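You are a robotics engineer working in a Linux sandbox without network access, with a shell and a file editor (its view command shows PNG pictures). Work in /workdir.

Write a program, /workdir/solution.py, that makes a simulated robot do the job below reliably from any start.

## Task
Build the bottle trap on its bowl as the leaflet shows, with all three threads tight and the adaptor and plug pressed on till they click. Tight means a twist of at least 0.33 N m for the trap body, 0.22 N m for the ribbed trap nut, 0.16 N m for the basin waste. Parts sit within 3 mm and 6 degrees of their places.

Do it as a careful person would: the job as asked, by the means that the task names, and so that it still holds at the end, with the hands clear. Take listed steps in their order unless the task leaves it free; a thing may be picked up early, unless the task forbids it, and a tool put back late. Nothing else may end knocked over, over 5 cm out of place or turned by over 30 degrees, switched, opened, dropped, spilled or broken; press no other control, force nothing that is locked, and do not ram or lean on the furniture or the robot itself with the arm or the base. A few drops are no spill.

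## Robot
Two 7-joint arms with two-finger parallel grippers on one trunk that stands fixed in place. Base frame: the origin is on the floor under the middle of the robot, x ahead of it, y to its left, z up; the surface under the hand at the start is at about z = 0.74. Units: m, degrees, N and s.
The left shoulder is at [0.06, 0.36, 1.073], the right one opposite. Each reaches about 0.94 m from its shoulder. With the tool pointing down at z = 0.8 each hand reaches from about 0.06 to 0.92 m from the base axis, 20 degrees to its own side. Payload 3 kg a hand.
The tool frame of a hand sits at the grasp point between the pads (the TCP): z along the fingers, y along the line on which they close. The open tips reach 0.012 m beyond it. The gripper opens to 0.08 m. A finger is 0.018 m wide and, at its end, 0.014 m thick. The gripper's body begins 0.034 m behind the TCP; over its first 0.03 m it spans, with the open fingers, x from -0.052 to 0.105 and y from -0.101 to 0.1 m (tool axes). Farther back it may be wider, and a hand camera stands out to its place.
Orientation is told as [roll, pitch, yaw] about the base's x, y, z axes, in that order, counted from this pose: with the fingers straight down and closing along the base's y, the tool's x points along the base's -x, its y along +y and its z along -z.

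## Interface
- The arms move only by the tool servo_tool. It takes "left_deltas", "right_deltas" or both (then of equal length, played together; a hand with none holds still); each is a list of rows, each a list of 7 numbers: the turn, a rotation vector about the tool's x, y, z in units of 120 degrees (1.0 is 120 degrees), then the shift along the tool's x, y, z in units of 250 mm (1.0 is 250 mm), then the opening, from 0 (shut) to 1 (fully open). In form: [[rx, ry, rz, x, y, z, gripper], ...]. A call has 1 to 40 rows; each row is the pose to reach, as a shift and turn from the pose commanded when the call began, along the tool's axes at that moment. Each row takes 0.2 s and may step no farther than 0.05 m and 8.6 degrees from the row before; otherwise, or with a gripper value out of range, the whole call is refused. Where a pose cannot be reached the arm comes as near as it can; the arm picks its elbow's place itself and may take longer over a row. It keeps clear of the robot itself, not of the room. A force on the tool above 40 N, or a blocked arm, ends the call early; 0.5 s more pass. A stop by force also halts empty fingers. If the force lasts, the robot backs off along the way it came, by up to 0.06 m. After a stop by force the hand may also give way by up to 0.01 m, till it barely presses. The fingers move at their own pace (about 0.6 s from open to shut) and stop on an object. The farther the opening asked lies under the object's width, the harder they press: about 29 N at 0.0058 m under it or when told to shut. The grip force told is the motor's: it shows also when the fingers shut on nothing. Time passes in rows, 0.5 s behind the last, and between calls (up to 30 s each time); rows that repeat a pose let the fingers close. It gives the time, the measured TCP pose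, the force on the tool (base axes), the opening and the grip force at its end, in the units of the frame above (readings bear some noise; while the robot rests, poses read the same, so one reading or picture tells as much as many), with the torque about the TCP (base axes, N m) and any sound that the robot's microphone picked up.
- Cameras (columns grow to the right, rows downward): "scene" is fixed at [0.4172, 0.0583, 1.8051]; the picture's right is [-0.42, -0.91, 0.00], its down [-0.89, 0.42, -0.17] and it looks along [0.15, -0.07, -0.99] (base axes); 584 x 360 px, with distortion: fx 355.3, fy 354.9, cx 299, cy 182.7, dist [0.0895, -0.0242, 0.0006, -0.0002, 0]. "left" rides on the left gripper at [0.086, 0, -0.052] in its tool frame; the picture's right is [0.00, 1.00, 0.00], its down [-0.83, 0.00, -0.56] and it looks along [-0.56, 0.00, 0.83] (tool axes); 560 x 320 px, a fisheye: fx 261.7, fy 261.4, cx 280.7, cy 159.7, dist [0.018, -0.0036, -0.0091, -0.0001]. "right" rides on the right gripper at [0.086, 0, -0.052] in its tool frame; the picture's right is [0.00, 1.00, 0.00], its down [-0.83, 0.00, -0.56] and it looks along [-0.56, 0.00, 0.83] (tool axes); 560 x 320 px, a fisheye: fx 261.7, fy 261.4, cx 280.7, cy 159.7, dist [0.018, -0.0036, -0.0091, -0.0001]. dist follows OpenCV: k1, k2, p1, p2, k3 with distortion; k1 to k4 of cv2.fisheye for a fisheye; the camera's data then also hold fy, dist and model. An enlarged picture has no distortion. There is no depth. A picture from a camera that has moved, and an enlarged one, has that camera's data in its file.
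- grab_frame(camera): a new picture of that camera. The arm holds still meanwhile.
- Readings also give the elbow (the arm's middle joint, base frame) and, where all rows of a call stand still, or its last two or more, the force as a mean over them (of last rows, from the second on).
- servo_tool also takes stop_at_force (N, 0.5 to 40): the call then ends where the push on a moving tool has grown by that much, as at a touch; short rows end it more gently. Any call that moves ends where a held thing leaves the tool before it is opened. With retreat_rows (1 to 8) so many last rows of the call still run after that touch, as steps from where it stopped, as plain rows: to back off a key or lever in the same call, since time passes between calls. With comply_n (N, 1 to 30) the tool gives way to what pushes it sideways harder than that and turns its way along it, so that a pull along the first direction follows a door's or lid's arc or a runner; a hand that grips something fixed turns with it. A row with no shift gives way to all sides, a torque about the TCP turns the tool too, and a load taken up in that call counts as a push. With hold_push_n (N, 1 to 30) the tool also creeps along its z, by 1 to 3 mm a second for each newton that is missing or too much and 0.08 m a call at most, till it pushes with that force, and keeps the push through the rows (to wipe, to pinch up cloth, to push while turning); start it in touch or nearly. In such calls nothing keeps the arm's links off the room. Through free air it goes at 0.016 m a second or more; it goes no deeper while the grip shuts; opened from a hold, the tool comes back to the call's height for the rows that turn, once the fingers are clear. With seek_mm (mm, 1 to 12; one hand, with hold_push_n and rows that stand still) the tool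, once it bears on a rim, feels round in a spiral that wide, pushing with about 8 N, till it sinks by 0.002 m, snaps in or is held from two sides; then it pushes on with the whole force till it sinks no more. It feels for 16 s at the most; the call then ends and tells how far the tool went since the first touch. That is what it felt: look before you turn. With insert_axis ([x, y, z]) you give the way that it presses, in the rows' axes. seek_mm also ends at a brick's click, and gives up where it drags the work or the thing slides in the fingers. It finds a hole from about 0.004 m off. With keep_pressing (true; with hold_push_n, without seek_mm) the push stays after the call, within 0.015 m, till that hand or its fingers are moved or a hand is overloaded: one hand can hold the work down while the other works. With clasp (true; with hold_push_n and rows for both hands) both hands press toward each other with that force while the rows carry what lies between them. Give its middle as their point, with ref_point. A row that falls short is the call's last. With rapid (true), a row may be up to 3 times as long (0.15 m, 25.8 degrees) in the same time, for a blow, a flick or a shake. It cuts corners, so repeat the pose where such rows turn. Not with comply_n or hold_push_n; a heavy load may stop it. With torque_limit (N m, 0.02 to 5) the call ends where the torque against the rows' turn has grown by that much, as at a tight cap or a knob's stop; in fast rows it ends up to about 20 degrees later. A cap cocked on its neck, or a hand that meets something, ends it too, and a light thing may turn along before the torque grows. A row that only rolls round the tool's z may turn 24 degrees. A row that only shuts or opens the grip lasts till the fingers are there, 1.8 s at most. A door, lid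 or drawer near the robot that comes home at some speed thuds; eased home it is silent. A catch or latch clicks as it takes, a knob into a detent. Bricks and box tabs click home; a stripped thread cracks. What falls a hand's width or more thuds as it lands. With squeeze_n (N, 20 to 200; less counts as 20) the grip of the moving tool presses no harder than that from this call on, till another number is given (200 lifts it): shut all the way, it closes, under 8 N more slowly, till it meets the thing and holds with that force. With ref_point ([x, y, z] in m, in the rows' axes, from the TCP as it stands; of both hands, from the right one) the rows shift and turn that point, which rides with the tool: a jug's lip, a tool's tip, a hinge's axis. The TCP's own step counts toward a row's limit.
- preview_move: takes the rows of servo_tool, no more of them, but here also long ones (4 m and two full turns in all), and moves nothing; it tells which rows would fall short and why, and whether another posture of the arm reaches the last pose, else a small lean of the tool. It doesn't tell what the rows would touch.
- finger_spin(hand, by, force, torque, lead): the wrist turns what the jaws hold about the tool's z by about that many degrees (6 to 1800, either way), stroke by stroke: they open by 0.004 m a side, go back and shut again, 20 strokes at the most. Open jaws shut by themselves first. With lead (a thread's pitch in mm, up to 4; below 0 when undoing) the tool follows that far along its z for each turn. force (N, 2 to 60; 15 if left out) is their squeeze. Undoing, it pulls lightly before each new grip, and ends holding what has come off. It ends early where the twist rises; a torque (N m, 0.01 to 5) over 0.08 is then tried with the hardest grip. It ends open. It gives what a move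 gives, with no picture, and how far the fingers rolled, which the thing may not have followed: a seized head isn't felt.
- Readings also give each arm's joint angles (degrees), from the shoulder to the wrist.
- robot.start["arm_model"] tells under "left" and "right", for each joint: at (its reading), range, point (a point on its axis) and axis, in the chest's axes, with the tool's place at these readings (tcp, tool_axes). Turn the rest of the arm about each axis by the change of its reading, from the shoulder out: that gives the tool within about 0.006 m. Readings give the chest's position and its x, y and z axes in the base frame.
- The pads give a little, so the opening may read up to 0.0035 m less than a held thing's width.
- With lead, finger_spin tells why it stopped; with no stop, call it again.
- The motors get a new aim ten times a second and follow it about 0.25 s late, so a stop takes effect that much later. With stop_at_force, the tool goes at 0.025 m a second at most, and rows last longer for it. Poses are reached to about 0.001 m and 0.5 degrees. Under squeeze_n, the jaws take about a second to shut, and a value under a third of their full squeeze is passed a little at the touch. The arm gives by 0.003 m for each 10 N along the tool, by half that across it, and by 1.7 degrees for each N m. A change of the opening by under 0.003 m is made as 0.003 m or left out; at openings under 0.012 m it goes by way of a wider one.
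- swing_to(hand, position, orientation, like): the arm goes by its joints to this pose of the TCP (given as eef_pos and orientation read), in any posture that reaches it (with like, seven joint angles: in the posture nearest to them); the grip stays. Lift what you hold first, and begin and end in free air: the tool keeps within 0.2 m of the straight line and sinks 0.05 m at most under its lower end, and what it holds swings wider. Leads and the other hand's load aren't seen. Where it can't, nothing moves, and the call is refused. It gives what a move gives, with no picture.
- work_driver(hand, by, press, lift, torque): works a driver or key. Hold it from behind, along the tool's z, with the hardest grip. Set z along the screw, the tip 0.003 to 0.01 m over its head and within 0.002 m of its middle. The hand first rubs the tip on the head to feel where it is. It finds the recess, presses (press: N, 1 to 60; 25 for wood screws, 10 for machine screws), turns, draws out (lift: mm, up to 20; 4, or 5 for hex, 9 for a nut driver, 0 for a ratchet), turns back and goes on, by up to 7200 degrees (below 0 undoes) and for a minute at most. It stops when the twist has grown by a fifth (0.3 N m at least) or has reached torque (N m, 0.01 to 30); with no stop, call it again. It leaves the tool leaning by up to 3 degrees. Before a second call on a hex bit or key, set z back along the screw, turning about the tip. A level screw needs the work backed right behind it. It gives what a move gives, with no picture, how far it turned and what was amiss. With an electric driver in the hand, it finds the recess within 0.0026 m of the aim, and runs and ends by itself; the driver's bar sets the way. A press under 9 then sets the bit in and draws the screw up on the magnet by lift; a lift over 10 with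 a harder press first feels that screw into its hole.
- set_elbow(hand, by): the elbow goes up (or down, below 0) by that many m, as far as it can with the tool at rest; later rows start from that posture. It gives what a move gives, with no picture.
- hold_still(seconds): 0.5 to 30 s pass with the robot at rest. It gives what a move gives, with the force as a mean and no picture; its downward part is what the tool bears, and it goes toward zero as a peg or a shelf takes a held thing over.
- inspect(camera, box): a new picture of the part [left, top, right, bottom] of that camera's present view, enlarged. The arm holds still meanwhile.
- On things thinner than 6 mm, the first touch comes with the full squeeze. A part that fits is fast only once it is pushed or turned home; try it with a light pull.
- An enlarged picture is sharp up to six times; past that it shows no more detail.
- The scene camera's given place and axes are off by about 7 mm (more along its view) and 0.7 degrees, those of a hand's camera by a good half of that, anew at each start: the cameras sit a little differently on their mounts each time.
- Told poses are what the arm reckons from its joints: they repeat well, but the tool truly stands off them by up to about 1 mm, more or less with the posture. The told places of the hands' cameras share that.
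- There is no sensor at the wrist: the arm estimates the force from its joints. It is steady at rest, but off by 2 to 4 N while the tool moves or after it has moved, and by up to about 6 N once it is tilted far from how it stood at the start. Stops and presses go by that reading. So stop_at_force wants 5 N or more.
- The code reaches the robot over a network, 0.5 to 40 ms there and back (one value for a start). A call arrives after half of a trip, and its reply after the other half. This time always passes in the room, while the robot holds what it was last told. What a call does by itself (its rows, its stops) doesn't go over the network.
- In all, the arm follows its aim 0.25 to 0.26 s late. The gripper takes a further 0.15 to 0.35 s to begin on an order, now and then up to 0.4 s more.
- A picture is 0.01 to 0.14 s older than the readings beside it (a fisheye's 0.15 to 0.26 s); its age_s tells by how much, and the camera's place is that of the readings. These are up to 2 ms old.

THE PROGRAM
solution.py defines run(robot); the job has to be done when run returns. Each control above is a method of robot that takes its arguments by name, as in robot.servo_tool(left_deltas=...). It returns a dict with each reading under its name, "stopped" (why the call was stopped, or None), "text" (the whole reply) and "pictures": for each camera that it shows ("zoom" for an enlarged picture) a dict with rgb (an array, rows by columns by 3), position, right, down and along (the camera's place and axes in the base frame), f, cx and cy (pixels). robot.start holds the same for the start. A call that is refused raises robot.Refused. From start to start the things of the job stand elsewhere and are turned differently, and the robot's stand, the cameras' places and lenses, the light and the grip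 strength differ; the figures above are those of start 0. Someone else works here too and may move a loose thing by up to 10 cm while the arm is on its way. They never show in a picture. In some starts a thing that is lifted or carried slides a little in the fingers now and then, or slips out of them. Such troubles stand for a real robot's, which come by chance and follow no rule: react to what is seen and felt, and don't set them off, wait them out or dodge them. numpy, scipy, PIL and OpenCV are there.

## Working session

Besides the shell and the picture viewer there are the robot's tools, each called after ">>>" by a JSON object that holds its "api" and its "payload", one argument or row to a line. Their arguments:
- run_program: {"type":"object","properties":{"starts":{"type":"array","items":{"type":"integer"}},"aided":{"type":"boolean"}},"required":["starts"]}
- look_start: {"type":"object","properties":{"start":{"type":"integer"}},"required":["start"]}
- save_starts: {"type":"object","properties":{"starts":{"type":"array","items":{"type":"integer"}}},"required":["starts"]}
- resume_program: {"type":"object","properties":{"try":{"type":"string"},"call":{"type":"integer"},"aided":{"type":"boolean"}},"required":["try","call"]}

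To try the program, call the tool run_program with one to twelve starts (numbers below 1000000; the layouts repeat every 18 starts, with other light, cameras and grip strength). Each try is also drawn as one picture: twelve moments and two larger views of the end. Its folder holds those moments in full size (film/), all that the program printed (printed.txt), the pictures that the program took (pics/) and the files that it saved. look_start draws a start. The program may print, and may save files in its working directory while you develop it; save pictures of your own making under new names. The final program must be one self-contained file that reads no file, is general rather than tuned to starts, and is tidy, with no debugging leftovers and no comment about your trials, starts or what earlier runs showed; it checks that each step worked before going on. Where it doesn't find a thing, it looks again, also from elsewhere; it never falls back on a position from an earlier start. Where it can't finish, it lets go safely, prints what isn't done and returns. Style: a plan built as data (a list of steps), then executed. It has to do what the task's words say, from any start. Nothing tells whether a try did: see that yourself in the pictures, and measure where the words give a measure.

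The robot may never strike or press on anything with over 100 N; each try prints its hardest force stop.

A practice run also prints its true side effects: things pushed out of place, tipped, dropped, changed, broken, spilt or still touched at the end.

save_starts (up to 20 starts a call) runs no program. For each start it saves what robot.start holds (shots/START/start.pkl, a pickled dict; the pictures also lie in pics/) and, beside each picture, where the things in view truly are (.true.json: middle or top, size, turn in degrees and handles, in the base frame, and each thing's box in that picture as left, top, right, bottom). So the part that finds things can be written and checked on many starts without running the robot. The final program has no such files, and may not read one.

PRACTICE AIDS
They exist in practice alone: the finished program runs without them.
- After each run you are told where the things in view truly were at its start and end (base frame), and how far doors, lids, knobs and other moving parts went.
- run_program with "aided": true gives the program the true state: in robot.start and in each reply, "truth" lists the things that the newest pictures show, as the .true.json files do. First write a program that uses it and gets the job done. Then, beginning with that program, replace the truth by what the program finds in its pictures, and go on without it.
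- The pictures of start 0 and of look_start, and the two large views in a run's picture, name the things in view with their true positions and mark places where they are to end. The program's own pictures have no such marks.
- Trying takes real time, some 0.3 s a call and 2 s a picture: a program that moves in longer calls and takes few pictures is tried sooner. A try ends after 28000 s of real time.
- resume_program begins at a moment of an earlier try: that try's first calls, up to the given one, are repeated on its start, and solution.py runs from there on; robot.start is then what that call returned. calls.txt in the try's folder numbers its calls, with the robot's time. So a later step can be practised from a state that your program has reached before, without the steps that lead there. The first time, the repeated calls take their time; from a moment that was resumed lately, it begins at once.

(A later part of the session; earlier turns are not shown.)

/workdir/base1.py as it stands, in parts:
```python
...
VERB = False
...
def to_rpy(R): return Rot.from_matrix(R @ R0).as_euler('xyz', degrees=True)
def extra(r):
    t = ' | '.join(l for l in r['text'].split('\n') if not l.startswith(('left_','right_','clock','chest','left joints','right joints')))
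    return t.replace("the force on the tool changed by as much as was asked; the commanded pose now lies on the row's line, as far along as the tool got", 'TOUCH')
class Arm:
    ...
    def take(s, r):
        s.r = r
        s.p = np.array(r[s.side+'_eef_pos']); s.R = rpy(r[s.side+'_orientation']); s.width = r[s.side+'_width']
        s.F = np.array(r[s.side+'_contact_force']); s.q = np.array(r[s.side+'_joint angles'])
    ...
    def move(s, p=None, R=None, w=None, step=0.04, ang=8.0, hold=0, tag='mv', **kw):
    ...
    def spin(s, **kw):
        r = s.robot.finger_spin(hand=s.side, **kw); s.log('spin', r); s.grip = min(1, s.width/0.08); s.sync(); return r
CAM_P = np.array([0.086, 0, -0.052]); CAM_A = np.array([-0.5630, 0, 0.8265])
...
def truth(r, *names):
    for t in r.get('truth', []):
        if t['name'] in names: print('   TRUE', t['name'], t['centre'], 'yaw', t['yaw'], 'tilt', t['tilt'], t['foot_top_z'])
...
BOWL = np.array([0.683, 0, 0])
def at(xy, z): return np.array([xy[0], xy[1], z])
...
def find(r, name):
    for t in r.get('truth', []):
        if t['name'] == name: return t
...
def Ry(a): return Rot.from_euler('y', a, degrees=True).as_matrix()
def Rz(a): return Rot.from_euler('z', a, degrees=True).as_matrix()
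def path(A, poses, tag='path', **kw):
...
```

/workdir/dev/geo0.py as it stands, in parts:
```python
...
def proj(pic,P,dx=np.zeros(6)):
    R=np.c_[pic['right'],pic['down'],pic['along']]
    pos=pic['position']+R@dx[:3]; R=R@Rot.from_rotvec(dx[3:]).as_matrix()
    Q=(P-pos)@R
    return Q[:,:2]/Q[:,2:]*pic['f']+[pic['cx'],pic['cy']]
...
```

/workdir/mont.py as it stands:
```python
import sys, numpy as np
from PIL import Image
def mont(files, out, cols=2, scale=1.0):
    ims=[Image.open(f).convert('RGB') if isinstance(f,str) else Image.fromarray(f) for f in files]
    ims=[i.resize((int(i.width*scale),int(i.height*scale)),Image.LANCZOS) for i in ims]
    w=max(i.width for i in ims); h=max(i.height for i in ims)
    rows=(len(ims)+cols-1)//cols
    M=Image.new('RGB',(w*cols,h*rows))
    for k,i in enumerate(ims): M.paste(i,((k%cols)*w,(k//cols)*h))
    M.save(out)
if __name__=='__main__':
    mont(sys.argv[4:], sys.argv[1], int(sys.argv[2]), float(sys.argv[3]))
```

```bash
cd /workdir; d=$(ls -d runs/* | tail -1); python3 mont.py view/a.png 3 0.8 $(ls $d/pics/*zoom.png | tail -6); head -22 $d/printed.txt | cut -c1-250
```

```text
mv r [ 0.654  -0.2469  0.9712] w0.066 g0.0 F[ 2.6  2.4 -2.1] 
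mv r [ 0.6546 -0.2469  0.7853] w0.066 g0.0 F[ 1.   1.8 -1.4] 
mv r [ 0.6538 -0.2468  0.7845] w0.0478 g28.9 F[ 1.6 -0.6 -0.6] 
mv r [ 0.6534 -0.2469  0.9709] w0.0478 g28.9 F[ 0.9  1.2 -1.4] 
mv r [ 0.683  -0.0005  0.9706] w0.0478 g29.0 F[2.  0.3 0.2] 
mv r [0.6832 0.0002 0.947 ] w0.0478 g29.3 F[ 1.3 -0.5 -2.5] 
mv r [0.6833 0.0002 0.933 ] w0.0478 g28.6 F[ 2.3  0.7 -0.1] stopped in row 11 (right hand): TOUCH
   TRUE waste adaptor [0.684, 0.0, 0.919] yaw 133.0 tilt 0 [0.901, 0.937]
mv r [0.6844 0.0012 0.9262] [0.2, -0.4, 0.0] w0.0478 g28.9 F[-0.7 -1.5 14.5] T[0.0, 0.29, -0.06] t309.9 
   TRUE waste adaptor [0.684, 0.001, 0.912] yaw 133.0 tilt 1 [0.894, 0.93]
mv r [0.6851 0.0016 0.9215] [0.2, -0.9, 0.0] w0.0478 g28.9 F[-4.8 -3.7 31.3] T[-0.02, 0.08, -0.09] t313.4 heard: snap
   TRUE waste adaptor [0.685, 0.001, 0.908] yaw 134.0 tilt 1 [0.889, 0.926]
mv r [0.6858 0.0012 0.922 ] [0.1, -0.9, 0.0] w0.0658 g0.0 F[ 0.5  1.8 -1.1] T[-0.07, 0.04, -0.14] t315.7 
mv r [ 0.6817 -0.0012  0.9699] [-0.1, -0.3, 0.0] w0.0658 g0.2 F[ 3.1  1.8 -0.7] T[-0.04, 0.42, -0.1] t316.6 
   TRUE waste adaptor [0.683, 0.001, 0.908] yaw 133.0 tilt 0 [0.89, 0.926]
mv r [ 0.549  -0.3012  0.9833] w0.0658 g0.1 F[ 2.8 -1.3 -1.7] 
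91.32317900657654
mv l [0.7527 0.2729 0.8997] w0.075 g0.2 F[-0.3  0.6  0.1] 
mv l [0.7537 0.2727 0.8008] w0.075 g0.1 F[-0.6  0.6 -0.6] 
mv l [0.7527 0.2721 0.801 ] w0.0573 g23.1 F[ 0.  -0.2 -1. ] 
mv l [0.7527 0.2724 1.0098] w0.0573 g23.1 F[ 0.5 -0.4 -2.1] 
mv l [0.6835 0.0005 1.0097] w0.0573 g23.0 F[-0.3  0.  -1.3] 
```

View /workdir/view/a.png

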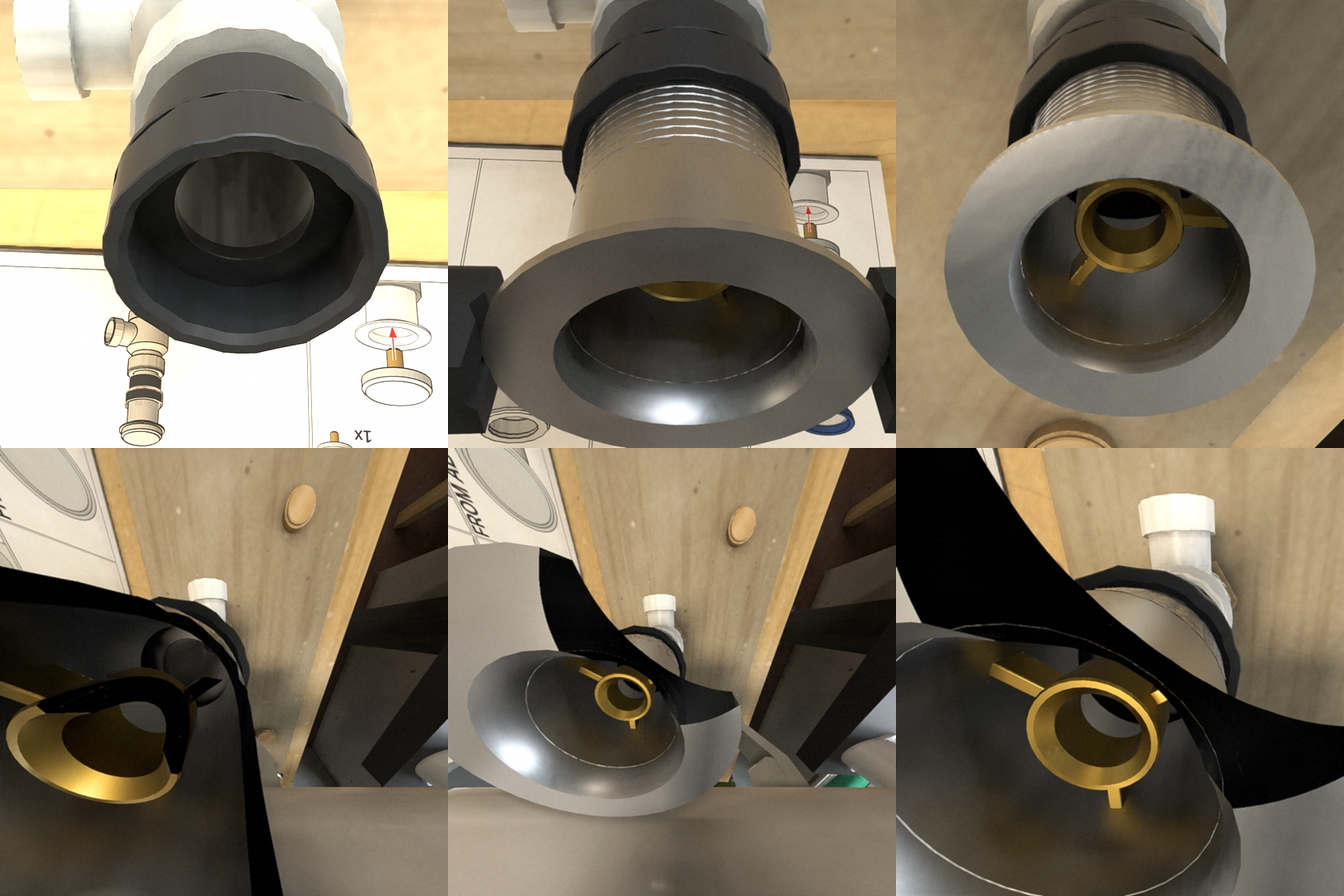

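```bash
cd /workdir; sed -n 23,42p runs/020_start0/printed.txt | cut -c1-420; grep -n "" runs/020_start0/calls.txt | sed -n 108,128p | cut -d: -f2
```

```text
mv l [0.6833 0.0007 0.9827] w0.0573 g22.9 F[-0.2 -0.4 -2.1] 
mv l [0.6835 0.0005 0.9679] w0.0573 g23.1 F[-0.7 -0.5  1.2] stopped in row 11 (left hand): TOUCH
   TRUE basin waste [0.684, 0.001, 0.943] yaw -95.0 tilt 0 [0.919, 0.967]
121.8039493560791
spin l [0.6825 0.0015 0.9674] [-0.2, 0.3, 119.8] w0.0722 g0.1 F[0.5 0.7 0. ] T[-0.19, 0.01, -0.03] t396.3 fingers rolled: 1140.0 | strokes: 7
   TRUE inlet pipe [0.683, 0.0, 0.864] yaw -134.0 tilt 0 [0.82, 0.908]
   TRUE trap body [0.683, -0.014, 0.834] yaw -91.0 tilt 0 [0.795, 0.872]
   TRUE ribbed trap nut [0.683, 0.0, 0.873] yaw 84.0 tilt 0 [0.863, 0.883]
   TRUE waste adaptor [0.683, 0.0, 0.908] yaw 76.0 tilt 0 [0.89, 0.926]
   TRUE basin waste [0.683, 0.0, 0.943] yaw -155.0 tilt 0 [0.919, 0.967]
322.20217418670654
mv l [0.683  0.0002 1.0297] [-0.2, 0.4, 119.8] w0.0722 g0.1 F[ 0.3 -0.5 -1.1] T[0.11, -0.08, 0.11] t397.2 
mv l [0.6481 0.0999 1.0299] w0.0692 g0.0 F[-0.8  0.3  0. ] each, approached as far as the arm can: row 5 (row 5: joint 7 at its end (1 is at the shoulder); short by 0.029 m and 9.0 degrees)
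mv l [0.6509 0.0928 0.9076] w0.0692 g0.0 F[ 0.6 -0.3  2.1]  the force on the tool passed its limit at 56 N (the readings are from after the stop); the commanded pose is now the measured one
mv l [0.651  0.0931 0.9094] w0.0 g22.5 F[-0.3  0.   1.2] stops so far: 1, the hardest at 56 N
mv l [0.651  0.0931 0.9094] w0.0 g23.1 F[-0.3  0.   1.2]  row 1 (row 1: joint 7 at its end (1 is at the shoulder); short by 0.037 m and 0.0 degrees) | stops so far: 1, the hardest at 56 N
mv l [0.6643 0.0582 0.9106] w0.0 g22.3 F[-1.3 -0.3  6.6]  row 2 (row 2: joint 7 at its end (1 is at the shoulder); short by 0.036 m and 0.0 degrees) | stops so far: 1, the hardest at 56 N
mv l [0.6632 0.0554 0.903 ] w0.0 g22.7 F[-5.6 -2.3 33.2] stops so far: 1, the hardest at 56 N
mv l [0.6642 0.0552 0.8994] w0.0064 g0.1 F[-0.5  0.6  0.7]  the force on the tool passed its limit at 40 N (the readings are from after the stop); the commanded pose is now the measured one
   TRUE click plug [0.551, 0.383, 0.769] yaw 106.0 tilt 0 [0.752, 0.786]
108 303.7 s servo_tool
109 306.4 s servo_tool
110 309.9 s servo_tool
111 313.4 s servo_tool
112 315.7 s servo_tool
113 316.6 s servo_tool
114 316.7 s inspect
115 319.0 s servo_tool
116 320.7 s servo_tool
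117 321.8 s servo_tool
118 323.7 s servo_tool
119 325.5 s servo_tool
120 327.6 s servo_tool
121 329.0 s servo_tool
122 331.8 s servo_tool
123 331.8 s inspect
124 396.3 s finger_spin
125 397.2 s servo_tool
126 397.2 s inspect
127 399.2 s servo_tool
128 400.8 s servo_tool
```

```bash
cd /workdir
cat base1.py - > solution.py <<'EOF'
def run(robot):
    global VERB
    A = Arm(robot, 'left'); B = Arm(robot, 'right'); t0 = time.time(); VERB = True
    for tq in (.30, .42, .55, .7, .9, 1.2):
        B.move(at(BOWL,.95), D); B.move(at(BOWL,.883))
        r = B.spin(by=60, force=15, torque=tq, lead=2.5); truth(r, 'ribbed trap nut', 'trap body')
        if 'crack' in r['text']: break
        if tq in (.30, .55):
            B.move(at(BOWL,.905), D)
            truth(B.spin(by=30, force=15, torque=.2), 'inlet pipe')
    print(time.time()-t0)
EOF
```

```text
(no output)
```

>>> {"api": "resume_program", "payload": {
  "try": "019_start0",
  "call": 102,
  "aided": true
}}

```text
start 0: the program ran to its end; ended at 392 s after 22 calls; force stops 0; side effects: none; picture: runs/021_start0/film.png
truly, at the start (base frame, m): bowl seal middle [0.573, 0.25, 0.763], turned -90.0 degrees; dip tube middle [0.592, -0.042, 0.776], turned -77.0 degrees; inlet pipe middle [0.672, 0.113, 0.796], turned -77.0 degrees; cone seal middle [0.573, -0.15, 0.763], turned -90.0 degrees; slip ring middle [0.743, 0.15, 0.763], turned -90.0 degrees; trap body middle [0.637, -0.354, 0.778], turned -26.0 degrees; ribbed trap nut middle [0.769, -0.125, 0.762], turned -84.0 degrees; waste adaptor middle [0.654, -0.247, 0.77], turned 133.0 degrees; basin waste middle [0.753, 0.272, 0.776], turned -96.0 degrees; click plug middle [0.551, 0.383, 0.769], turned 106.0 degrees; trap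 bowl middle [0.683, 0.0, 0.778], turned -90.0 degrees; bottle trap board middle [0.648, 0.0, 0.759], turned -90.0 degrees
truly, at the end (base frame, m): bowl seal middle [0.683, 0.0, 0.794], turned -93.0 degrees; inlet pipe middle [0.683, 0.0, 0.864], turned -137.0 degrees; slip ring middle [0.683, 0.0, 0.878], turned -100.0 degrees; trap body middle [0.682, -0.014, 0.834], turned -94.0 degrees; ribbed trap nut middle [0.683, 0.0, 0.873], turned 74.0 degrees; waste adaptor middle [0.654, -0.247, 0.77], turned 133.0 degrees; basin waste middle [0.753, 0.272, 0.776], turned -96.0 degrees; click plug middle [0.551, 0.383, 0.769], turned 106.0 degrees; trap bowl middle [0.683, 0.0, 0.778], turned -92.0 degrees; bottle trap board middle [0.648, 0.0, 0.759], turned -90.0 degrees; bottle trap leaflet middle [0.936, -0.086, 0.873], turned -93.0 degrees

   TRUE trap body [0.683, -0.014, 0.834] yaw -89.0 tilt 0 [0.796, 0.872]
   TRUE ribbed trap nut [0.683, 0.0, 0.873] yaw 82.0 tilt 0 [0.863, 0.883]
mv r [ 0.6828 -0.0004  0.9504] [0.1, -0.1, -0.1] w0.0736 g0.0 F[ 1.4 -0.6 -2.5] T[0.0, 0.16, 0.02] t332.0 
mv r [0.6831 0.0001 0.8838] [0.2, -0.1, -0.3] w0.0736 g0.0 F[ 1.7  0.9 -1.6] T[-0.13, 0.25, 0.02] t332.9 
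spin r [ 0.6824 -0.0004  0.883 ] [0.1, -0.3, -25.0] w0.0736 g0.0 F[-0.3  0.4 -1.5] T[0.1, 0.07, -0.12] t349.4 fingers rolled: 60.0 | strokes: 2
   TRUE trap body [0.682, -0.014, 0.834] yaw -94.0 tilt 0 [0.795, 0.872]
   TRUE ribbed trap nut [0.684, -0.001, 0.873] yaw 76.0 tilt 0 [0.863, 0.883]
mv r [ 0.6829 -0.0004  0.905 ] [0.1, 0.0, 0.2] w0.0736 g0.0 F[ 1.9  0.6 -1. ] T[0.04, 0.17, 0.04] t350.8 
spin r [ 0.683  -0.0002  0.9052] [-0.2, 0.1, -29.9] w0.0485 g0.1 F[ 0.6  0.8 -0.2] T[-0.17, 0.08, -0.07] t357.4 fingers rolled: 30.0 | strokes: 1
   TRUE inlet pipe [0.683, 0.0, 0.864] yaw -137.0 tilt 0 [0.82, 0.908]
mv r [0.683  0.0009 0.9498] [0.0, 0.0, 0.1] w0.0485 g0.1 F[ 1.9  2.3 -1.4] T[-0.16, 0.2, 0.01] t358.7 
mv r [0.6829 0.0002 0.8828] [0.0, 0.0, -0.1] w0.049 g1.0 F[0.4 1.4 0.6] T[-0.17, -0.1, -0.08] t359.6 
spin r [0.6831 0.0002 0.8829] [0.2, 0.1, -60.3] w0.0738 g0.1 F[ 3.1  0.6 -1.6] T[0.0, 0.37, -0.09] t368.5 fingers rolled: 60.0 | strokes: 1
   TRUE trap body [0.682, -0.014, 0.834] yaw -94.0 tilt 0 [0.795, 0.872]
   TRUE ribbed trap nut [0.683, 0.001, 0.873] yaw 75.0 tilt 0 [0.863, 0.883]
mv r [0.6832 0.0007 0.9497] [-0.1, 0.2, 0.4] w0.0738 g0.0 F[3.  1.2 0.2] T[-0.07, 0.28, -0.12] t370.6 
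mv r [0.683  0.0004 0.8824] [-0.1, 0.2, 0.1] w0.0738 g0.1 F[ 3.2  0.3 -0.6] T[-0.02, 0.18, 0.02] t371.6 
spin r [ 0.6827 -0.0001  0.8824] [0.0, 0.2, -59.8] w0.0729 g0.0 F[ 2.3  0.6 -1.2] T[0.08, 0.24, -0.02] t380.1 fingers rolled: 60.0 | strokes: 1
   TRUE trap body [0.682, -0.014, 0.834] yaw -94.0 tilt 0 [0.796, 0.872]
   TRUE ribbed trap nut [0.683, 0.0, 0.873] yaw 74.0 tilt 0 [0.863, 0.883]
mv r [ 0.6832 -0.0001  0.9499] [-0.4, -0.1, 0.1] w0.0729 g0.1 F[ 2.2  0.7 -1.5] T[0.1, 0.29, -0.06] t382.2 
mv r [0.6831 0.0001 0.8828] [-0.3, -0.1, -0.2] w0.0729 g0.2 F[ 2.8 -0.4  0.5] T[0.15, 0.25, -0.05] t383.1 
spin r [0.6824 0.0006 0.8827] [-0.1, -0.4, -60.1] w0.0729 g0.2 F[ 0.1 -0.6 -1.1] T[0.12, 0.14, -0.14] t391.5 fingers rolled: 60.0 | strokes: 1
   TRUE trap body [0.682, -0.014, 0.834] yaw -94.0 tilt 0 [0.795, 0.872]
   TRUE ribbed trap nut [0.683, 0.0, 0.873] yaw 74.0 tilt 0 [0.863, 0.883]
254.98721075057983
```

```bash
cd /workdir; grep -v "^mv" runs/021_start0/printed.txt | cut -c1-300 | head -12
```

```text
spin r [0.6827 0.     0.884 ] [0.1, -0.1, -11.3] w0.0729 g0.0 F[ 1.3 -0.2  0. ] T[0.13, 0.04, -0.02] t308.3 fingers rolled: 2.0 | strokes: 2 | stopped: the twist at the wrist rose to the torque asked for
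   TRUE trap body [0.682, -0.014, 0.834] yaw -91.0 tilt 0 [0.796, 0.872]
   TRUE ribbed trap nut [0.683, 0.0, 0.873] yaw 80.0 tilt 0 [0.863, 0.883]
spin r [0.6829 0.0002 0.9051] [0.2, 0.0, -29.9] w0.0483 g0.0 F[ 1.  0. -2.] T[0.06, 0.17, 0.05] t315.8 fingers rolled: 30.0 | strokes: 1
   TRUE inlet pipe [0.682, 0.001, 0.864] yaw -108.0 tilt 0 [0.82, 0.908]
spin r [0.6824 0.0002 0.8837] [0.1, 0.1, -22.4] w0.0736 g0.2 F[ 1.   2.1 -2.3] T[-0.12, 0.04, -0.04] t330.9 fingers rolled: 17.0 | strokes: 2 | stopped: the twist at the wrist rose to the torque asked for
   TRUE trap body [0.683, -0.014, 0.834] yaw -89.0 tilt 0 [0.796, 0.872]
   TRUE ribbed trap nut [0.683, 0.0, 0.873] yaw 82.0 tilt 0 [0.863, 0.883]
spin r [ 0.6824 -0.0004  0.883 ] [0.1, -0.3, -25.0] w0.0736 g0.0 F[-0.3  0.4 -1.5] T[0.1, 0.07, -0.12] t349.4 fingers rolled: 60.0 | strokes: 2
   TRUE trap body [0.682, -0.014, 0.834] yaw -94.0 tilt 0 [0.795, 0.872]
   TRUE ribbed trap nut [0.684, -0.001, 0.873] yaw 76.0 tilt 0 [0.863, 0.883]
spin r [ 0.683  -0.0002  0.9052] [-0.2, 0.1, -29.9] w0.0485 g0.1 F[ 0.6  0.8 -0.2] T[-0.17, 0.08, -0.07] t357.4 fingers rolled: 30.0 | strokes: 1
```

```bash
cd /workdir; cat base1.py - > solution.py <<'EOF'
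def run(robot):
    global VERB
    A = Arm(robot, 'left'); B = Arm(robot, 'right'); t0 = time.time()
    def twist(z, yaw, steps):
        B.move(at(BOWL,.90), w=.078); B.move(at(BOWL,.90), Rz(yaw)@D); B.move(at(BOWL,z))
        r = B.move(w=0, hold=3, squeeze_n=200); print('T0', r['right_torque'], 'g', r['right_gripper_force'])
        for a in steps:
            rows = B.rows(B.cp, Rz(yaw-a)@D, 0, ang=1.5, hold=2)
            r = robot.servo_tool(right_deltas=rows); B.take(r); B.cR = Rz(yaw-a)@D
            print(a, 'Tz', r['right_torque'][2], 'yaw', r['right_orientation'][2], 'body', find(r,'trap body')['yaw'], 'bowl', (find(r,'trap bowl') or {}).get('yaw'), extra(r))
            if 'crack' in r['text']: return True
        B.move(w=.078, hold=3)
    twist(.872, 0, (2,4,6,8,11,15,20,30)) or twist(.848, 90, (2,4,6,8,11,15,20,30))
    print(time.time()-t0)
EOF
```

```text
(no output)
```

>>> {"api": "resume_program", "payload": {
  "try": "018_start0",
  "call": 52,
  "aided": true
}}

```text
start 0: the program ran to its end; ended at 187 s after 26 calls; force stops 0; side effects: none; picture: runs/022_start0/film.png
truly, at the start (base frame, m): bowl seal middle [0.573, 0.25, 0.763], turned -90.0 degrees; dip tube middle [0.592, -0.042, 0.776], turned -77.0 degrees; inlet pipe middle [0.672, 0.113, 0.796], turned -77.0 degrees; cone seal middle [0.573, -0.15, 0.763], turned -90.0 degrees; slip ring middle [0.743, 0.15, 0.763], turned -90.0 degrees; trap body middle [0.637, -0.354, 0.778], turned -26.0 degrees; ribbed trap nut middle [0.769, -0.125, 0.762], turned -84.0 degrees; waste adaptor middle [0.654, -0.247, 0.77], turned 133.0 degrees; basin waste middle [0.753, 0.272, 0.776], turned -96.0 degrees; click plug middle [0.551, 0.383, 0.769], turned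 106.0 degrees; trap bowl middle [0.683, 0.0, 0.778], turned -90.0 degrees; bottle trap board middle [0.648, 0.0, 0.759], turned -90.0 degrees
truly, at the end (base frame, m): bowl seal middle [0.683, 0.0, 0.794], turned -95.0 degrees; inlet pipe middle [0.672, 0.113, 0.796], turned -77.0 degrees; cone seal middle [0.573, -0.15, 0.763], turned -90.0 degrees; slip ring middle [0.743, 0.15, 0.763], turned -90.0 degrees; trap body middle [0.681, -0.014, 0.834], turned -100.0 degrees; ribbed trap nut middle [0.769, -0.125, 0.762], turned -84.0 degrees; waste adaptor middle [0.654, -0.247, 0.77], turned 133.0 degrees; basin waste middle [0.753, 0.272, 0.776], turned -96.0 degrees; click plug middle [0.551, 0.383, 0.769], turned 106.0 degrees; trap bowl middle [0.683, 0.0, 0.778], turned -92.0 degrees; bottle trap board middle [0.648, 0.0, 0.759], turned -90.0 degrees; bottle trap leaflet middle [0.936, -0.086, 0.873], turned -93.0 degrees
mv r [ 0.6831 -0.0002  0.9002] w0.0782 g0.1 F[ 0.8  0.6 -0.9] 
mv r [0.6833 0.0002 0.9004] w0.0782 g0.0 F[ 3.4  1.  -1.2] 
mv r [ 0.6832 -0.0002  0.8726] w0.0782 g0.0 F[ 2.6 -0.7 -2. ] 
mv r [ 0.6832 -0.0003  0.872 ] w0.0389 g28.5 F[ 1.4 -1.9 -0.6] 
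T0 [0.21, 0.18, 0.04] g 28.5
2 Tz 0.04 yaw -1.8 body -90.0 bowl -91.0 
4 Tz 0.27 yaw -3.3 body -91.0 bowl -92.0 
6 Tz 0.42 yaw -5.0 body -93.0 bowl -93.0 
8 Tz 0.52 yaw -7.1 body -93.0 bowl -93.0 
11 Tz 0.39 yaw -10.1 body -93.0 bowl -93.0 
15 Tz 0.31 yaw -14.5 body -93.0 bowl -93.0 
20 Tz 0.14 yaw -19.4 body -93.0 bowl -93.0 
30 Tz 0.55 yaw -28.8 body -94.0 bowl -93.0 
mv r [0.6829 0.     0.8717] w0.0777 g0.0 F[ 2.1  1.1 -1.6] 
mv r [0.6829 0.0001 0.9004] w0.0777 g0.1 F[ 1.7  0.2 -2. ] 
mv r [ 0.6827 -0.0006  0.8996] w0.0777 g0.0 F[ 1.4  0.7 -0.3] 
mv r [ 0.6833 -0.0002  0.848 ] w0.0777 g0.1 F[2.  0.5 1.2] 
mv r [ 0.6828 -0.0002  0.8475] w0.0538 g29.1 F[ 0.5  0.  -0.1] 
T0 [0.06, 0.09, 0.02] g 29.1
2 Tz 0.42 yaw 88.9 body -94.0 bowl -93.0 
4 Tz 0.47 yaw 87.0 body -94.0 bowl -93.0 
6 Tz 0.89 yaw 85.5 body -95.0 bowl -93.0 
8 Tz 0.98 yaw 83.7 body -97.0 bowl -93.0 
11 Tz 1.05 yaw 81.0 body -98.0 bowl -93.0 
15 Tz 0.78 yaw 76.7 body -100.0 bowl -93.0 
20 Tz 0.64 yaw 71.3 body -100.0 bowl -93.0 
30 Tz 0.25 yaw 60.8 body -100.0 bowl -93.0 
mv r [0.6829 0.0001 0.8479] w0.0777 g0.1 F[ 1.2  0.1 -1.4] 
124.27752542495728
```

```bash
cd /workdir; grep -v "^mv" runs/022_start0/printed.txt | cut -c1-200 | head -9
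```

```text
T0 [0.21, 0.18, 0.04] g 28.5
2 Tz 0.04 yaw -1.8 body -90.0 bowl -91.0 
4 Tz 0.27 yaw -3.3 body -91.0 bowl -92.0 
6 Tz 0.42 yaw -5.0 body -93.0 bowl -93.0 
8 Tz 0.52 yaw -7.1 body -93.0 bowl -93.0 
11 Tz 0.39 yaw -10.1 body -93.0 bowl -93.0 
15 Tz 0.31 yaw -14.5 body -93.0 bowl -93.0 
20 Tz 0.14 yaw -19.4 body -93.0 bowl -93.0 
30 Tz 0.55 yaw -28.8 body -94.0 bowl -93.0 
```

```bash
cd /workdir
cat base1.py - > solution.py <<'EOF'
def look_R(eye, target, up):
    a = np.array(target)-eye; a /= np.linalg.norm(a); y = np.cross(a, up); y /= np.linalg.norm(y); d = np.cross(a, y)
    C = np.c_[[0,1,0],[-.8265,0,-.563],CAM_A]
    R = np.c_[y,d,a] @ C.T
    return eye - R@CAM_P, R
def run(robot):
    global VERB
    A = Arm(robot, 'left'); B = Arm(robot, 'right'); VERB = True; out = []
    p, R = look_R(np.array([.55,.28,1.06]), [.55,-.15,1.06], [0,0,-1.])
    A.move(p, R, w=0)
    for yaw in (0, 90, -90, 180):
        if yaw == 180: B.move([.55,-.15,1.0], Rz(90)@D)
        if yaw == -90: B.move([.55,-.15,1.0], D)
        B.move([.55,-.15,1.0], Rz(yaw)@D)
        r = robot.inspect(camera='left', box=[170,40,390,260]); out.append((r['pictures']['zoom'], B.p, B.R, B.q))
    pickle.dump(out, open('hand.pkl','wb'))
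EOF
```

```text
(no output)
```

>>> {"api": "run_program", "payload": {
  "starts": [0],
  "aided": true
}}

```text
start 0: the program ran to its end; ended at 21 s after 11 calls; force stops 0; side effects: none; picture: runs/023_start0/film.png
truly, at the start (base frame, m): bowl seal middle [0.573, 0.25, 0.763], turned -90.0 degrees; dip tube middle [0.592, -0.042, 0.776], turned -77.0 degrees; inlet pipe middle [0.672, 0.113, 0.796], turned -77.0 degrees; cone seal middle [0.573, -0.15, 0.763], turned -90.0 degrees; slip ring middle [0.743, 0.15, 0.763], turned -90.0 degrees; trap body middle [0.637, -0.354, 0.778], turned -26.0 degrees; ribbed trap nut middle [0.769, -0.125, 0.762], turned -84.0 degrees; waste adaptor middle [0.654, -0.247, 0.77], turned 133.0 degrees; basin waste middle [0.753, 0.272, 0.776], turned -96.0 degrees; click plug middle [0.551, 0.383, 0.769], turned 106.0 degrees; trap bowl middle [0.683, 0.0, 0.778], turned -90.0 degrees; bottle trap board middle [0.648, 0.0, 0.759], turned -90.0 degrees
truly, at the end (base frame, m): bowl seal middle [0.573, 0.25, 0.763], turned -90.0 degrees; dip tube middle [0.592, -0.042, 0.776], turned -77.0 degrees; inlet pipe middle [0.672, 0.113, 0.796], turned -77.0 degrees; cone seal middle [0.573, -0.15, 0.763], turned -90.0 degrees; slip ring middle [0.743, 0.15, 0.763], turned -90.0 degrees; trap body middle [0.637, -0.354, 0.778], turned -26.0 degrees; ribbed trap nut middle [0.769, -0.125, 0.762], turned -84.0 degrees; waste adaptor middle [0.654, -0.247, 0.77], turned 133.0 degrees; basin waste middle [0.753, 0.272, 0.776], turned -96.0 degrees; click plug middle [0.551, 0.383, 0.769], turned 106.0 degrees; trap bowl middle [0.683, 0.0, 0.778], turned -90.0 degrees; bottle trap board middle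 [0.648, 0.0, 0.759], turned -90.0 degrees; bottle trap leaflet middle [0.936, -0.086, 0.873], turned -93.0 degrees
mv l [0.5502 0.1887 1.1024] [0.7, -55.8, -90.7] w0.0 g22.5 F[ 0.3 -0.8 -1.8] T[0.03, 0.05, -0.01] t3.1 
mv r [ 0.5502 -0.1502  1.0002] [0.0, 0.1, 0.0] w0.08 g0.0 F[3.6 2.  0. ] T[-0.14, 0.38, -0.02] t4.0 
mv r [ 0.5498 -0.1497  1.    ] [0.2, 0.1, 90.0] w0.08 g0.1 F[ 2.9 -0.2 -1.9] T[0.01, 0.37, -0.04] t7.0 
mv r [ 0.5503 -0.1498  1.0001] [0.0, 0.1, -0.2] w0.08 g0.0 F[ 2.9  1.1 -0.8] T[-0.01, 0.29, -0.12] t10.0 
mv r [ 0.5506 -0.15    1.0003] [-0.1, -0.2, -90.2] w0.08 g0.1 F[ 2.  -0.1 -0.6] T[0.11, 0.15, -0.08] t13.0 
mv r [ 0.5501 -0.1499  1.0003] [0.2, 0.1, 90.1] w0.08 g0.0 F[-0.4 -0.8 -2.3] T[0.02, -0.1, -0.04] t18.1 
mv r [ 0.55   -0.1501  0.9998] [-0.2, -0.1, -179.9] w0.08 g0.0 F[ 2.1 -0.3 -0.9] T[0.1, 0.13, 0.03] t21.0
```

```bash
cd /workdir; python3 - <<'EOF'
import pickle, numpy as np, cv2, glob, sys
sys.path.insert(0,'dev')
from geo0 import proj
from mont import mont
out=pickle.load(open(sorted(glob.glob('runs/*/hand.pkl'))[-1],'rb')); ims=[]
for pic,p,R,q in out:
    im=cv2.resize(pic['rgb'],None,fx=1.4,fy=1.4,interpolation=cv2.INTER_CUBIC)
    for x in np.arange(-.15,.151,.05):
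        u=(proj(pic,p+np.array([[x,0,-.02],[x,0,.3]]))*1.4).astype(int); cv2.line(im,tuple(u[0]),tuple(u[1]),(255,0,255),1)
    for z in np.arange(0,.31,.05):
        u=(proj(pic,p+np.array([[-.15,0,z],[.15,0,z]]))*1.4).astype(int); cv2.line(im,tuple(u[0]),tuple(u[1]),(255,0,255),1)
    ims.append(im[::-1,::-1].copy())
mont(ims,'view/a.png',2,1)
EOF
```

```text
(no output)
```

View /workdir/view/a.png

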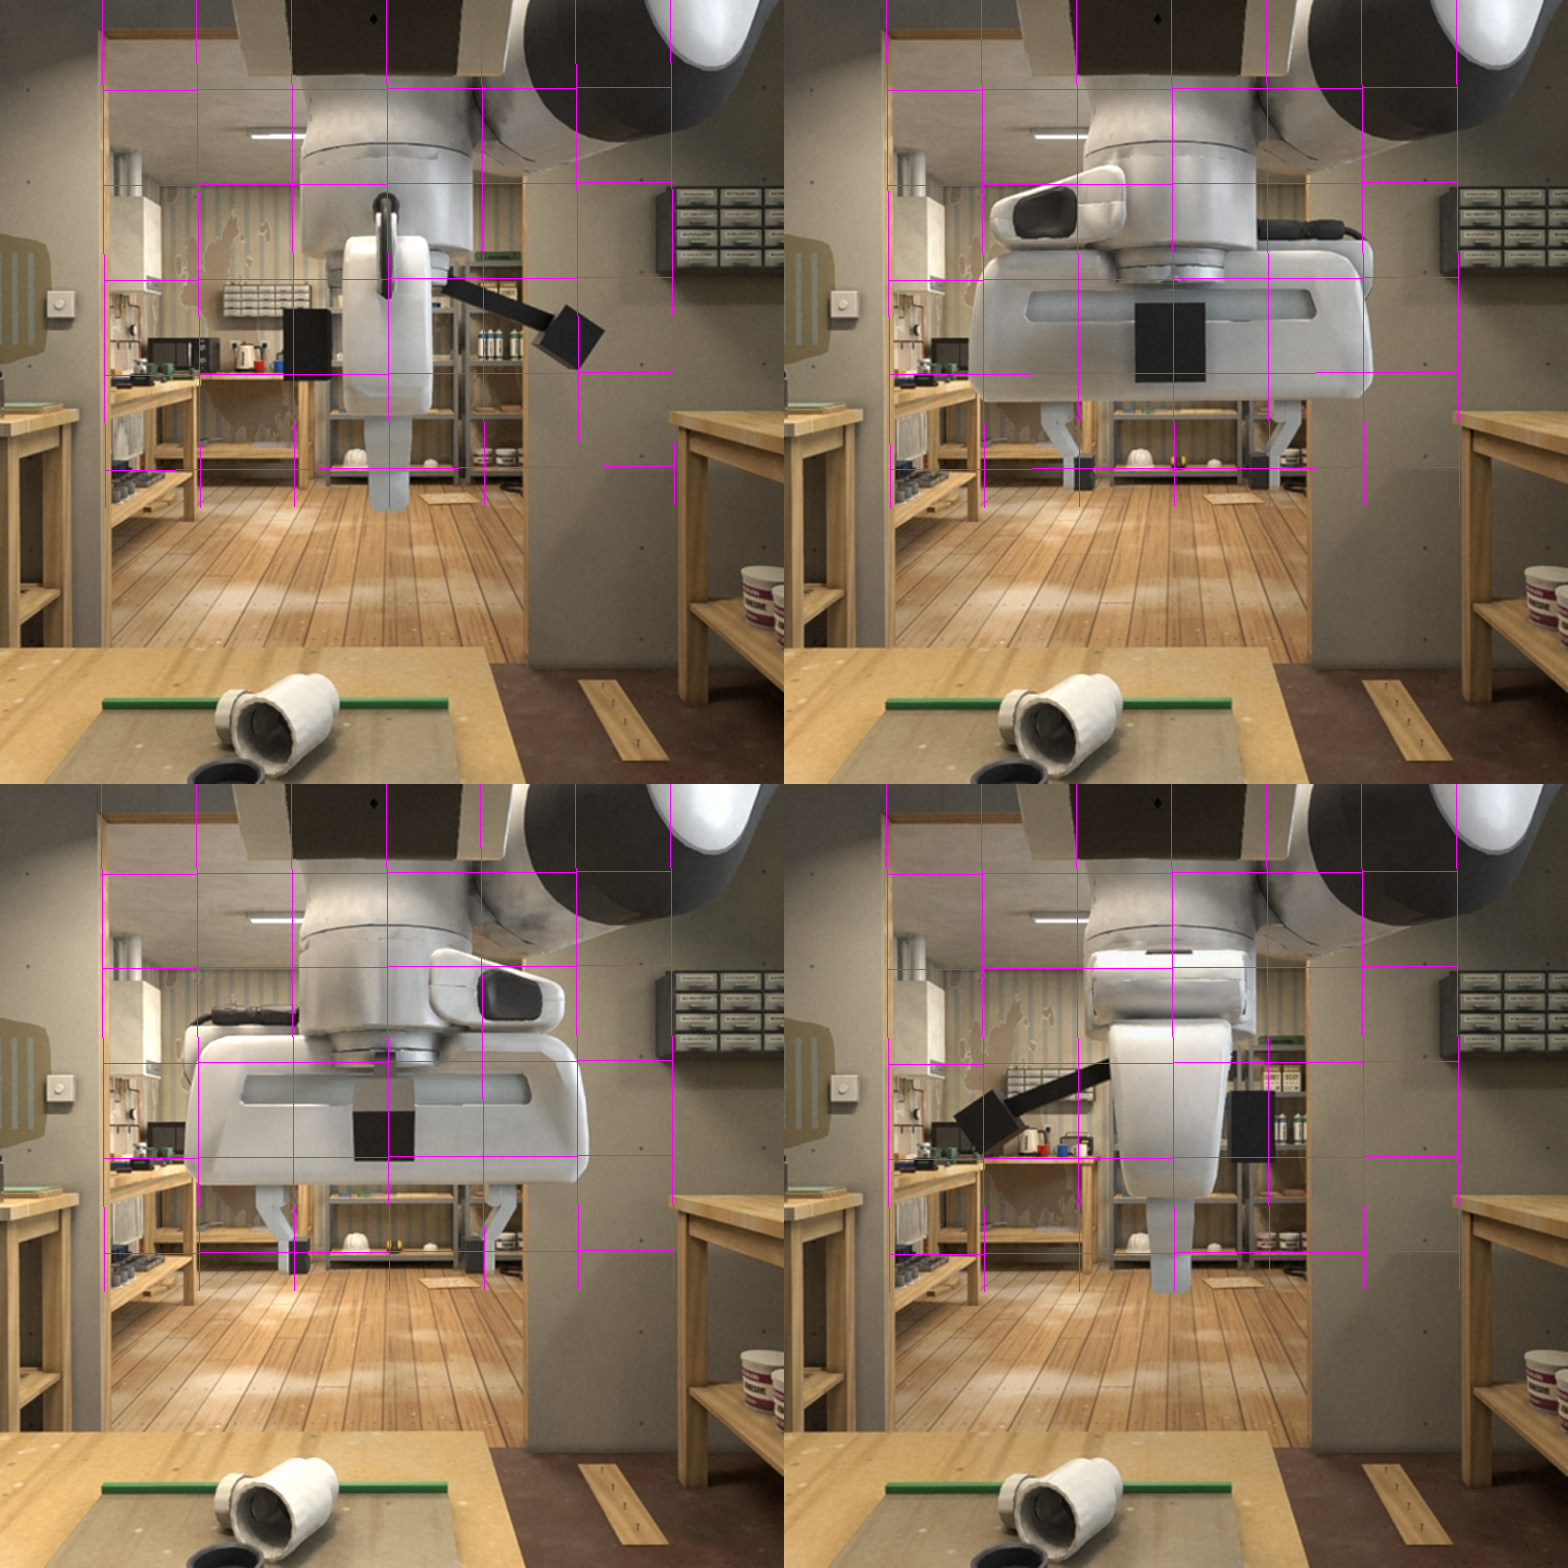

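```bash
cd /workdir
mkdir -p src; cat > dev/kin.py <<'EOF'
import numpy as np
from scipy.spatial.transform import Rotation as Rot
def skew(v): return np.cross(np.eye(3), v)
class Kinematics:
    def __init__(self, model, chest):
        self.zero = np.radians(model['at']); self.lo, self.hi = np.radians(model['range']).T
        self.point = np.array(model['point']) + chest; self.axis = np.array(model['axis'], float)
        self.axis /= np.linalg.norm(self.axis, axis=1)[:, None]
        self.tcp = np.array(model['tcp']) + chest; self.tool = np.array(model['tool_axes']).T
        self.K = np.array([skew(a) for a in self.axis])
    def forward(self, q):
        d = q - self.zero; R = np.tile(np.eye(3), (len(q), 1, 1)); t = np.zeros((len(q), 3)); P = []; A = []
        for j in range(7):
            P.append(t + R @ self.point[j]); A.append(R @ self.axis[j]); K = self.K[j]
            R = R @ (np.eye(3) + np.sin(d[:, j, None, None])*K + (1-np.cos(d[:, j, None, None]))*(K@K))
            t = P[-1] - R @ self.point[j]
        return t + R @ self.tcp, R @ self.tool, np.stack(P, 1), np.stack(A, 1)
    def solve(self, p, R, q, rounds=40):
        q = q.copy()
        for k in range(rounds):
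            tp, tR, P, A = self.forward(q)
            e = np.c_[p - tp, .3*Rot.from_matrix(R @ tR.transpose(0, 2, 1)).as_rotvec()]
            J = np.concatenate([np.cross(A, tp[:, None] - P), .3*A], 2)
            edge = np.maximum(self.lo + .3 - q, 0) - np.maximum(q - self.hi + .3, 0)
            wish = .5*edge; wish[:, 2] -= .3*q[:, 2]
            if k > rounds - 6: wish *= 0
            G = J.transpose(0, 2, 1) @ J + 2e-4*np.eye(6)
            dq = wish + (J @ np.linalg.solve(G, (e - (wish[:, None] @ J)[:, 0])[..., None]))[..., 0]
            q = np.clip(q + dq/np.maximum(1, np.abs(dq).max(1, keepdims=True)/.4), self.lo, self.hi)
        return q, np.linalg.norm(e, axis=1)
EOF
cat > dev/t_kin.py <<'EOF'
import sys, pickle, time; sys.path.insert(0,'/workdir/dev'); from kin import *
np.set_printoptions(suppress=True, linewidth=200, precision=3)
exec(open('/workdir/base1.py').read())
st = pickle.load(open('/workdir/shots/0/start.pkl','rb'))
K = {s: Kinematics(st['arm_model'][s], np.array(st['chest position'])) for s in ('left','right')}
print(st['arm_model']['left']['range'])
p,R,P,A = K['right'].forward(np.radians([[6.1,35.3,21.3,102.7,-101.,11.4,95.2],[-8.5,32.6,-2,123.5,81.3,44.7,34.3]])); print(p, to_rpy(R[0]))
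for side, phis in (('left',(-120,-100,-90,-75,-60,-45,-30,0)),('right',(-20,0,20,45))):
  for bowl in ([.683,0],[.533,.05],[.733,-.15]):
    for phi in phis:
        R = Rz(phi) @ Ry(-95) @ D; seeds = np.radians([[0,20,0,120,q5,50,q7] for q5 in (-110,0,110) for q7 in (-150,-45,60)])
        q,e = K[side].solve(np.array([*bowl,.9]), R, seeds)
        m = np.minimum(q-K[side].lo, K[side].hi-q).min(1); k = np.argmax(np.where(e<1e-3, m, -1))
        if e[k]<1e-3: print(side, bowl, phi, np.round(np.degrees(q[k])), 'margin', round(np.degrees(m[k])), 'wrist', K[side].forward(q[k:k+1])[2][0,5])
EOF
python3 dev/t_kin.py; python3 - <<'EOF'
import json,glob
import numpy as np
for s in range(18):
    T={}
    for f in glob.glob(f'/workdir/shots/{s}/pics/*.true.json'):
        d=json.load(open(f)); d=d if isinstance(d,list) else d.get('things',d)
        for t in d: T[t['name']]=t
    b=np.array(T['bottle trap board']['centre'][:2])
    off=[(n.split()[-1], np.round((np.array(t['centre'][:2])-b)*1000).astype(int).tolist()) for n,t in T.items() if 'board' not in n and 'tile' not in n and (abs(t['centre'][0]-b[0])>.115 or abs(t['centre'][1]-b[1])>.39)]
    print(s,b,off, T.get('bottle trap leaflet',{}).get('yaw'))
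EOF
```

```text
[[-164.0, 164.0], [-99.0, 99.0], [-164.0, 164.0], [6.0, 174.0], [-164.0, 164.0], [-33.0, 179.0], [-209.0, 119.0]]
[[ 0.683 -0.     0.92 ]
 [ 0.609 -0.381  0.78 ]] [ -0.001 -45.095  19.946]
left [0.683, 0] -120 [  12.   71.    0.   56.   83.  107. -127.] margin 28 wrist [0.728 0.218 0.935]
left [0.683, 0] -100 [  13.   55.   -0.   84.   96.   92. -139.] margin 44 wrist [0.663 0.219 0.948]
left [0.683, 0] -90 [  14.   50.   -0.   93.  105.   86. -145.] margin 49 wrist [0.632 0.212 0.953]
left [0.683, 0] -75 [   3.   46.   17.  103.  113.   70. -156.] margin 51 wrist [0.593 0.197 0.962]
left [0.683, 0] -60 [  20.   40.    1.  110.  139.   72. -162.] margin 25 wrist [0.552 0.171 0.965]
left [0.683, 0] -45 [  20.   38.    6.  114.  157.   68. -173.] margin 7 wrist [0.524 0.144 0.969]
left [0.683, 0] 0 [  42.   41.   -3.  110. -138.   71. -198.] margin 11 wrist [0.47  0.027 0.965]
left [0.533, 0.05] -120 [  10.   44.    0.  104.   76.  104. -149.] margin 55 wrist [0.601 0.257 0.957]
left [0.533, 0.05] -100 [  11.   36.    0.  120.   93.   94. -156.] margin 53 wrist [0.535 0.266 0.962]
left [0.533, 0.05] -90 [  11.   33.    2.  127.  103.   90. -160.] margin 47 wrist [0.503 0.263 0.964]
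left [0.533, 0.05] -75 [  15.   28.    0.  135.  120.   86. -166.] margin 39 wrist [0.457 0.251 0.967]
left [0.533, 0.05] -60 [  20.   25.    1.  141.  140.   85. -172.] margin 24 wrist [0.415 0.229 0.969]
left [0.533, 0.05] -45 [  21.   24.    6.  145.  161.   84. -178.] margin 3 wrist [0.38 0.2  0.97]
left [0.533, 0.05] -30 [-56.  88.  65. 141. 146.  61. 112.] margin 7 wrist [0.393 0.225 0.915]
left [0.533, 0.05] 0 [  48.   27.    0.  139. -132.   85. -191.] margin 18 wrist [0.319 0.067 0.968]
left [0.733, -0.15] -100 [  25.   79.   -0.   41.  102.   80. -122.] margin 20 wrist [0.696 0.07  0.928]
left [0.733, -0.15] -90 [  26.   68.   -0.   60.  111.   73. -132.] margin 31 wrist [0.668 0.061 0.941]
left [0.733, -0.15] -75 [  26.   61.    5.   72.  124.   61. -146.] margin 38 wrist [0.63  0.043 0.954]
left [0.733, -0.15] -60 [  32.   56.    0.   79.  146.   56. -157.] margin 18 wrist [0.597 0.018 0.963]
left [0.733, -0.15] -45 [  27.   55.   11.   81.  164.   50. -178.] margin 0 wrist [ 0.579 -0.001  0.97 ]
right [0.683, 0] 0 [  42.   41.   -3.  110. -138.   71. -198.] margin 11 wrist [ 0.469 -0.027  0.966]
right [0.683, 0] 20 [  41.   38.   -8.  115. -164.   67. -183.] margin 0 wrist [ 0.483 -0.077  0.97 ]
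right [0.683, 0] 45 [  20.   38.    6.  114.  157.   68. -173.] margin 7 wrist [ 0.524 -0.144  0.969]
right [0.533, 0.05] -20 [  61.   40.   -2.  113. -101.   89. -207.] margin 2 wrist [0.319 0.086 0.96 ]
right [0.533, 0.05] 0 [  58.   34.   -2.  125. -123.   82. -198.] margin 11 wrist [0.319 0.023 0.966]
right [0.533, 0.05] 20 [  51.   30.   -1.  132. -150.   79. -189.] margin 14 wrist [ 0.337 -0.036  0.969]
right [0.533, 0.05] 45 [-41.  87.  69. 129. 145.  49. 119.] margin 0 wrist [ 0.439 -0.153  0.925]
right [0.733, -0.15] -20 [  32.   41.   -4.  110. -128.   74. -201.] margin 8 wrist [ 0.522 -0.106  0.964]
right [0.733, -0.15] 0 [  27.   37.   -4.  117. -155.   70. -189.] margin 9 wrist [ 0.519 -0.163  0.969]
right [0.733, -0.15] 45 [   8.   38.    1.  114.  142.   73. -164.] margin 22 wrist [ 0.565 -0.284  0.966]
0 [0.648 0.   ] [('nut', [121, -125])] None
1 [ 0.598 -0.05 ] [('adaptor', [-145, -226]), ('plug', [-35, 443]), ('leaflet', [283, 33])] -91.0
2 [ 0.548 -0.05 ] [('nut', [123, 15])] None
3 [0.498 0.   ] [('tube', [244, 227]), ('body', [-133, -301]), ('adaptor', [120, -257]), ('leaflet', [294, -26])] -88.0
4 [ 0.498 -0.05 ] [('nut', [160, -47]), ('leaflet', [302, 0])] -90.0
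5 [ 0.648 -0.05 ] [('tube', [-128, -81]), ('plug', [131, 267]), ('leaflet', [277, -19])] -92.0
6 [0.548 0.   ] [('adaptor', [-132, -225]), ('waste', [33, 402]), ('leaflet', [282, -6])] -86.0
7 [0.698 0.   ] [('tube', [119, -84]), ('nut', [-154, 46])] None
8 [ 0.698 -0.15 ] [('adaptor', [-128, -328]), ('waste', [-124, 333])] None
9 [ 0.548 -0.05 ] [('nut', [-116, 130]), ('plug', [-131, 329]), ('leaflet', [277, 107])] -87.0
10 [ 0.598 -0.1  ] [('nut', [-144, -147]), ('adaptor', [-132, -259])] None
11 [ 0.648 -0.1  ] [('tube', [-121, -38]), ('nut', [147, 32]), ('leaflet', [302, 7])] -90.0
12 [0.648 0.   ] [('nut', [160, 121]), ('adaptor', [-140, -297])] None
13 [ 0.498 -0.1  ] [('leaflet', [266, -107])] -88.0
14 [ 0.548 -0.1  ] [('leaflet', [298, 15])] -91.0
15 [0.648 0.   ] [('tube', [-121, 83])] None
16 [ 0.698 -0.05 ] [] None
17 [0.498 0.05 ] [('nut', [-146, 28]), ('adaptor', [-133, -265]), ('leaflet', [291, 103])] -92.0
```

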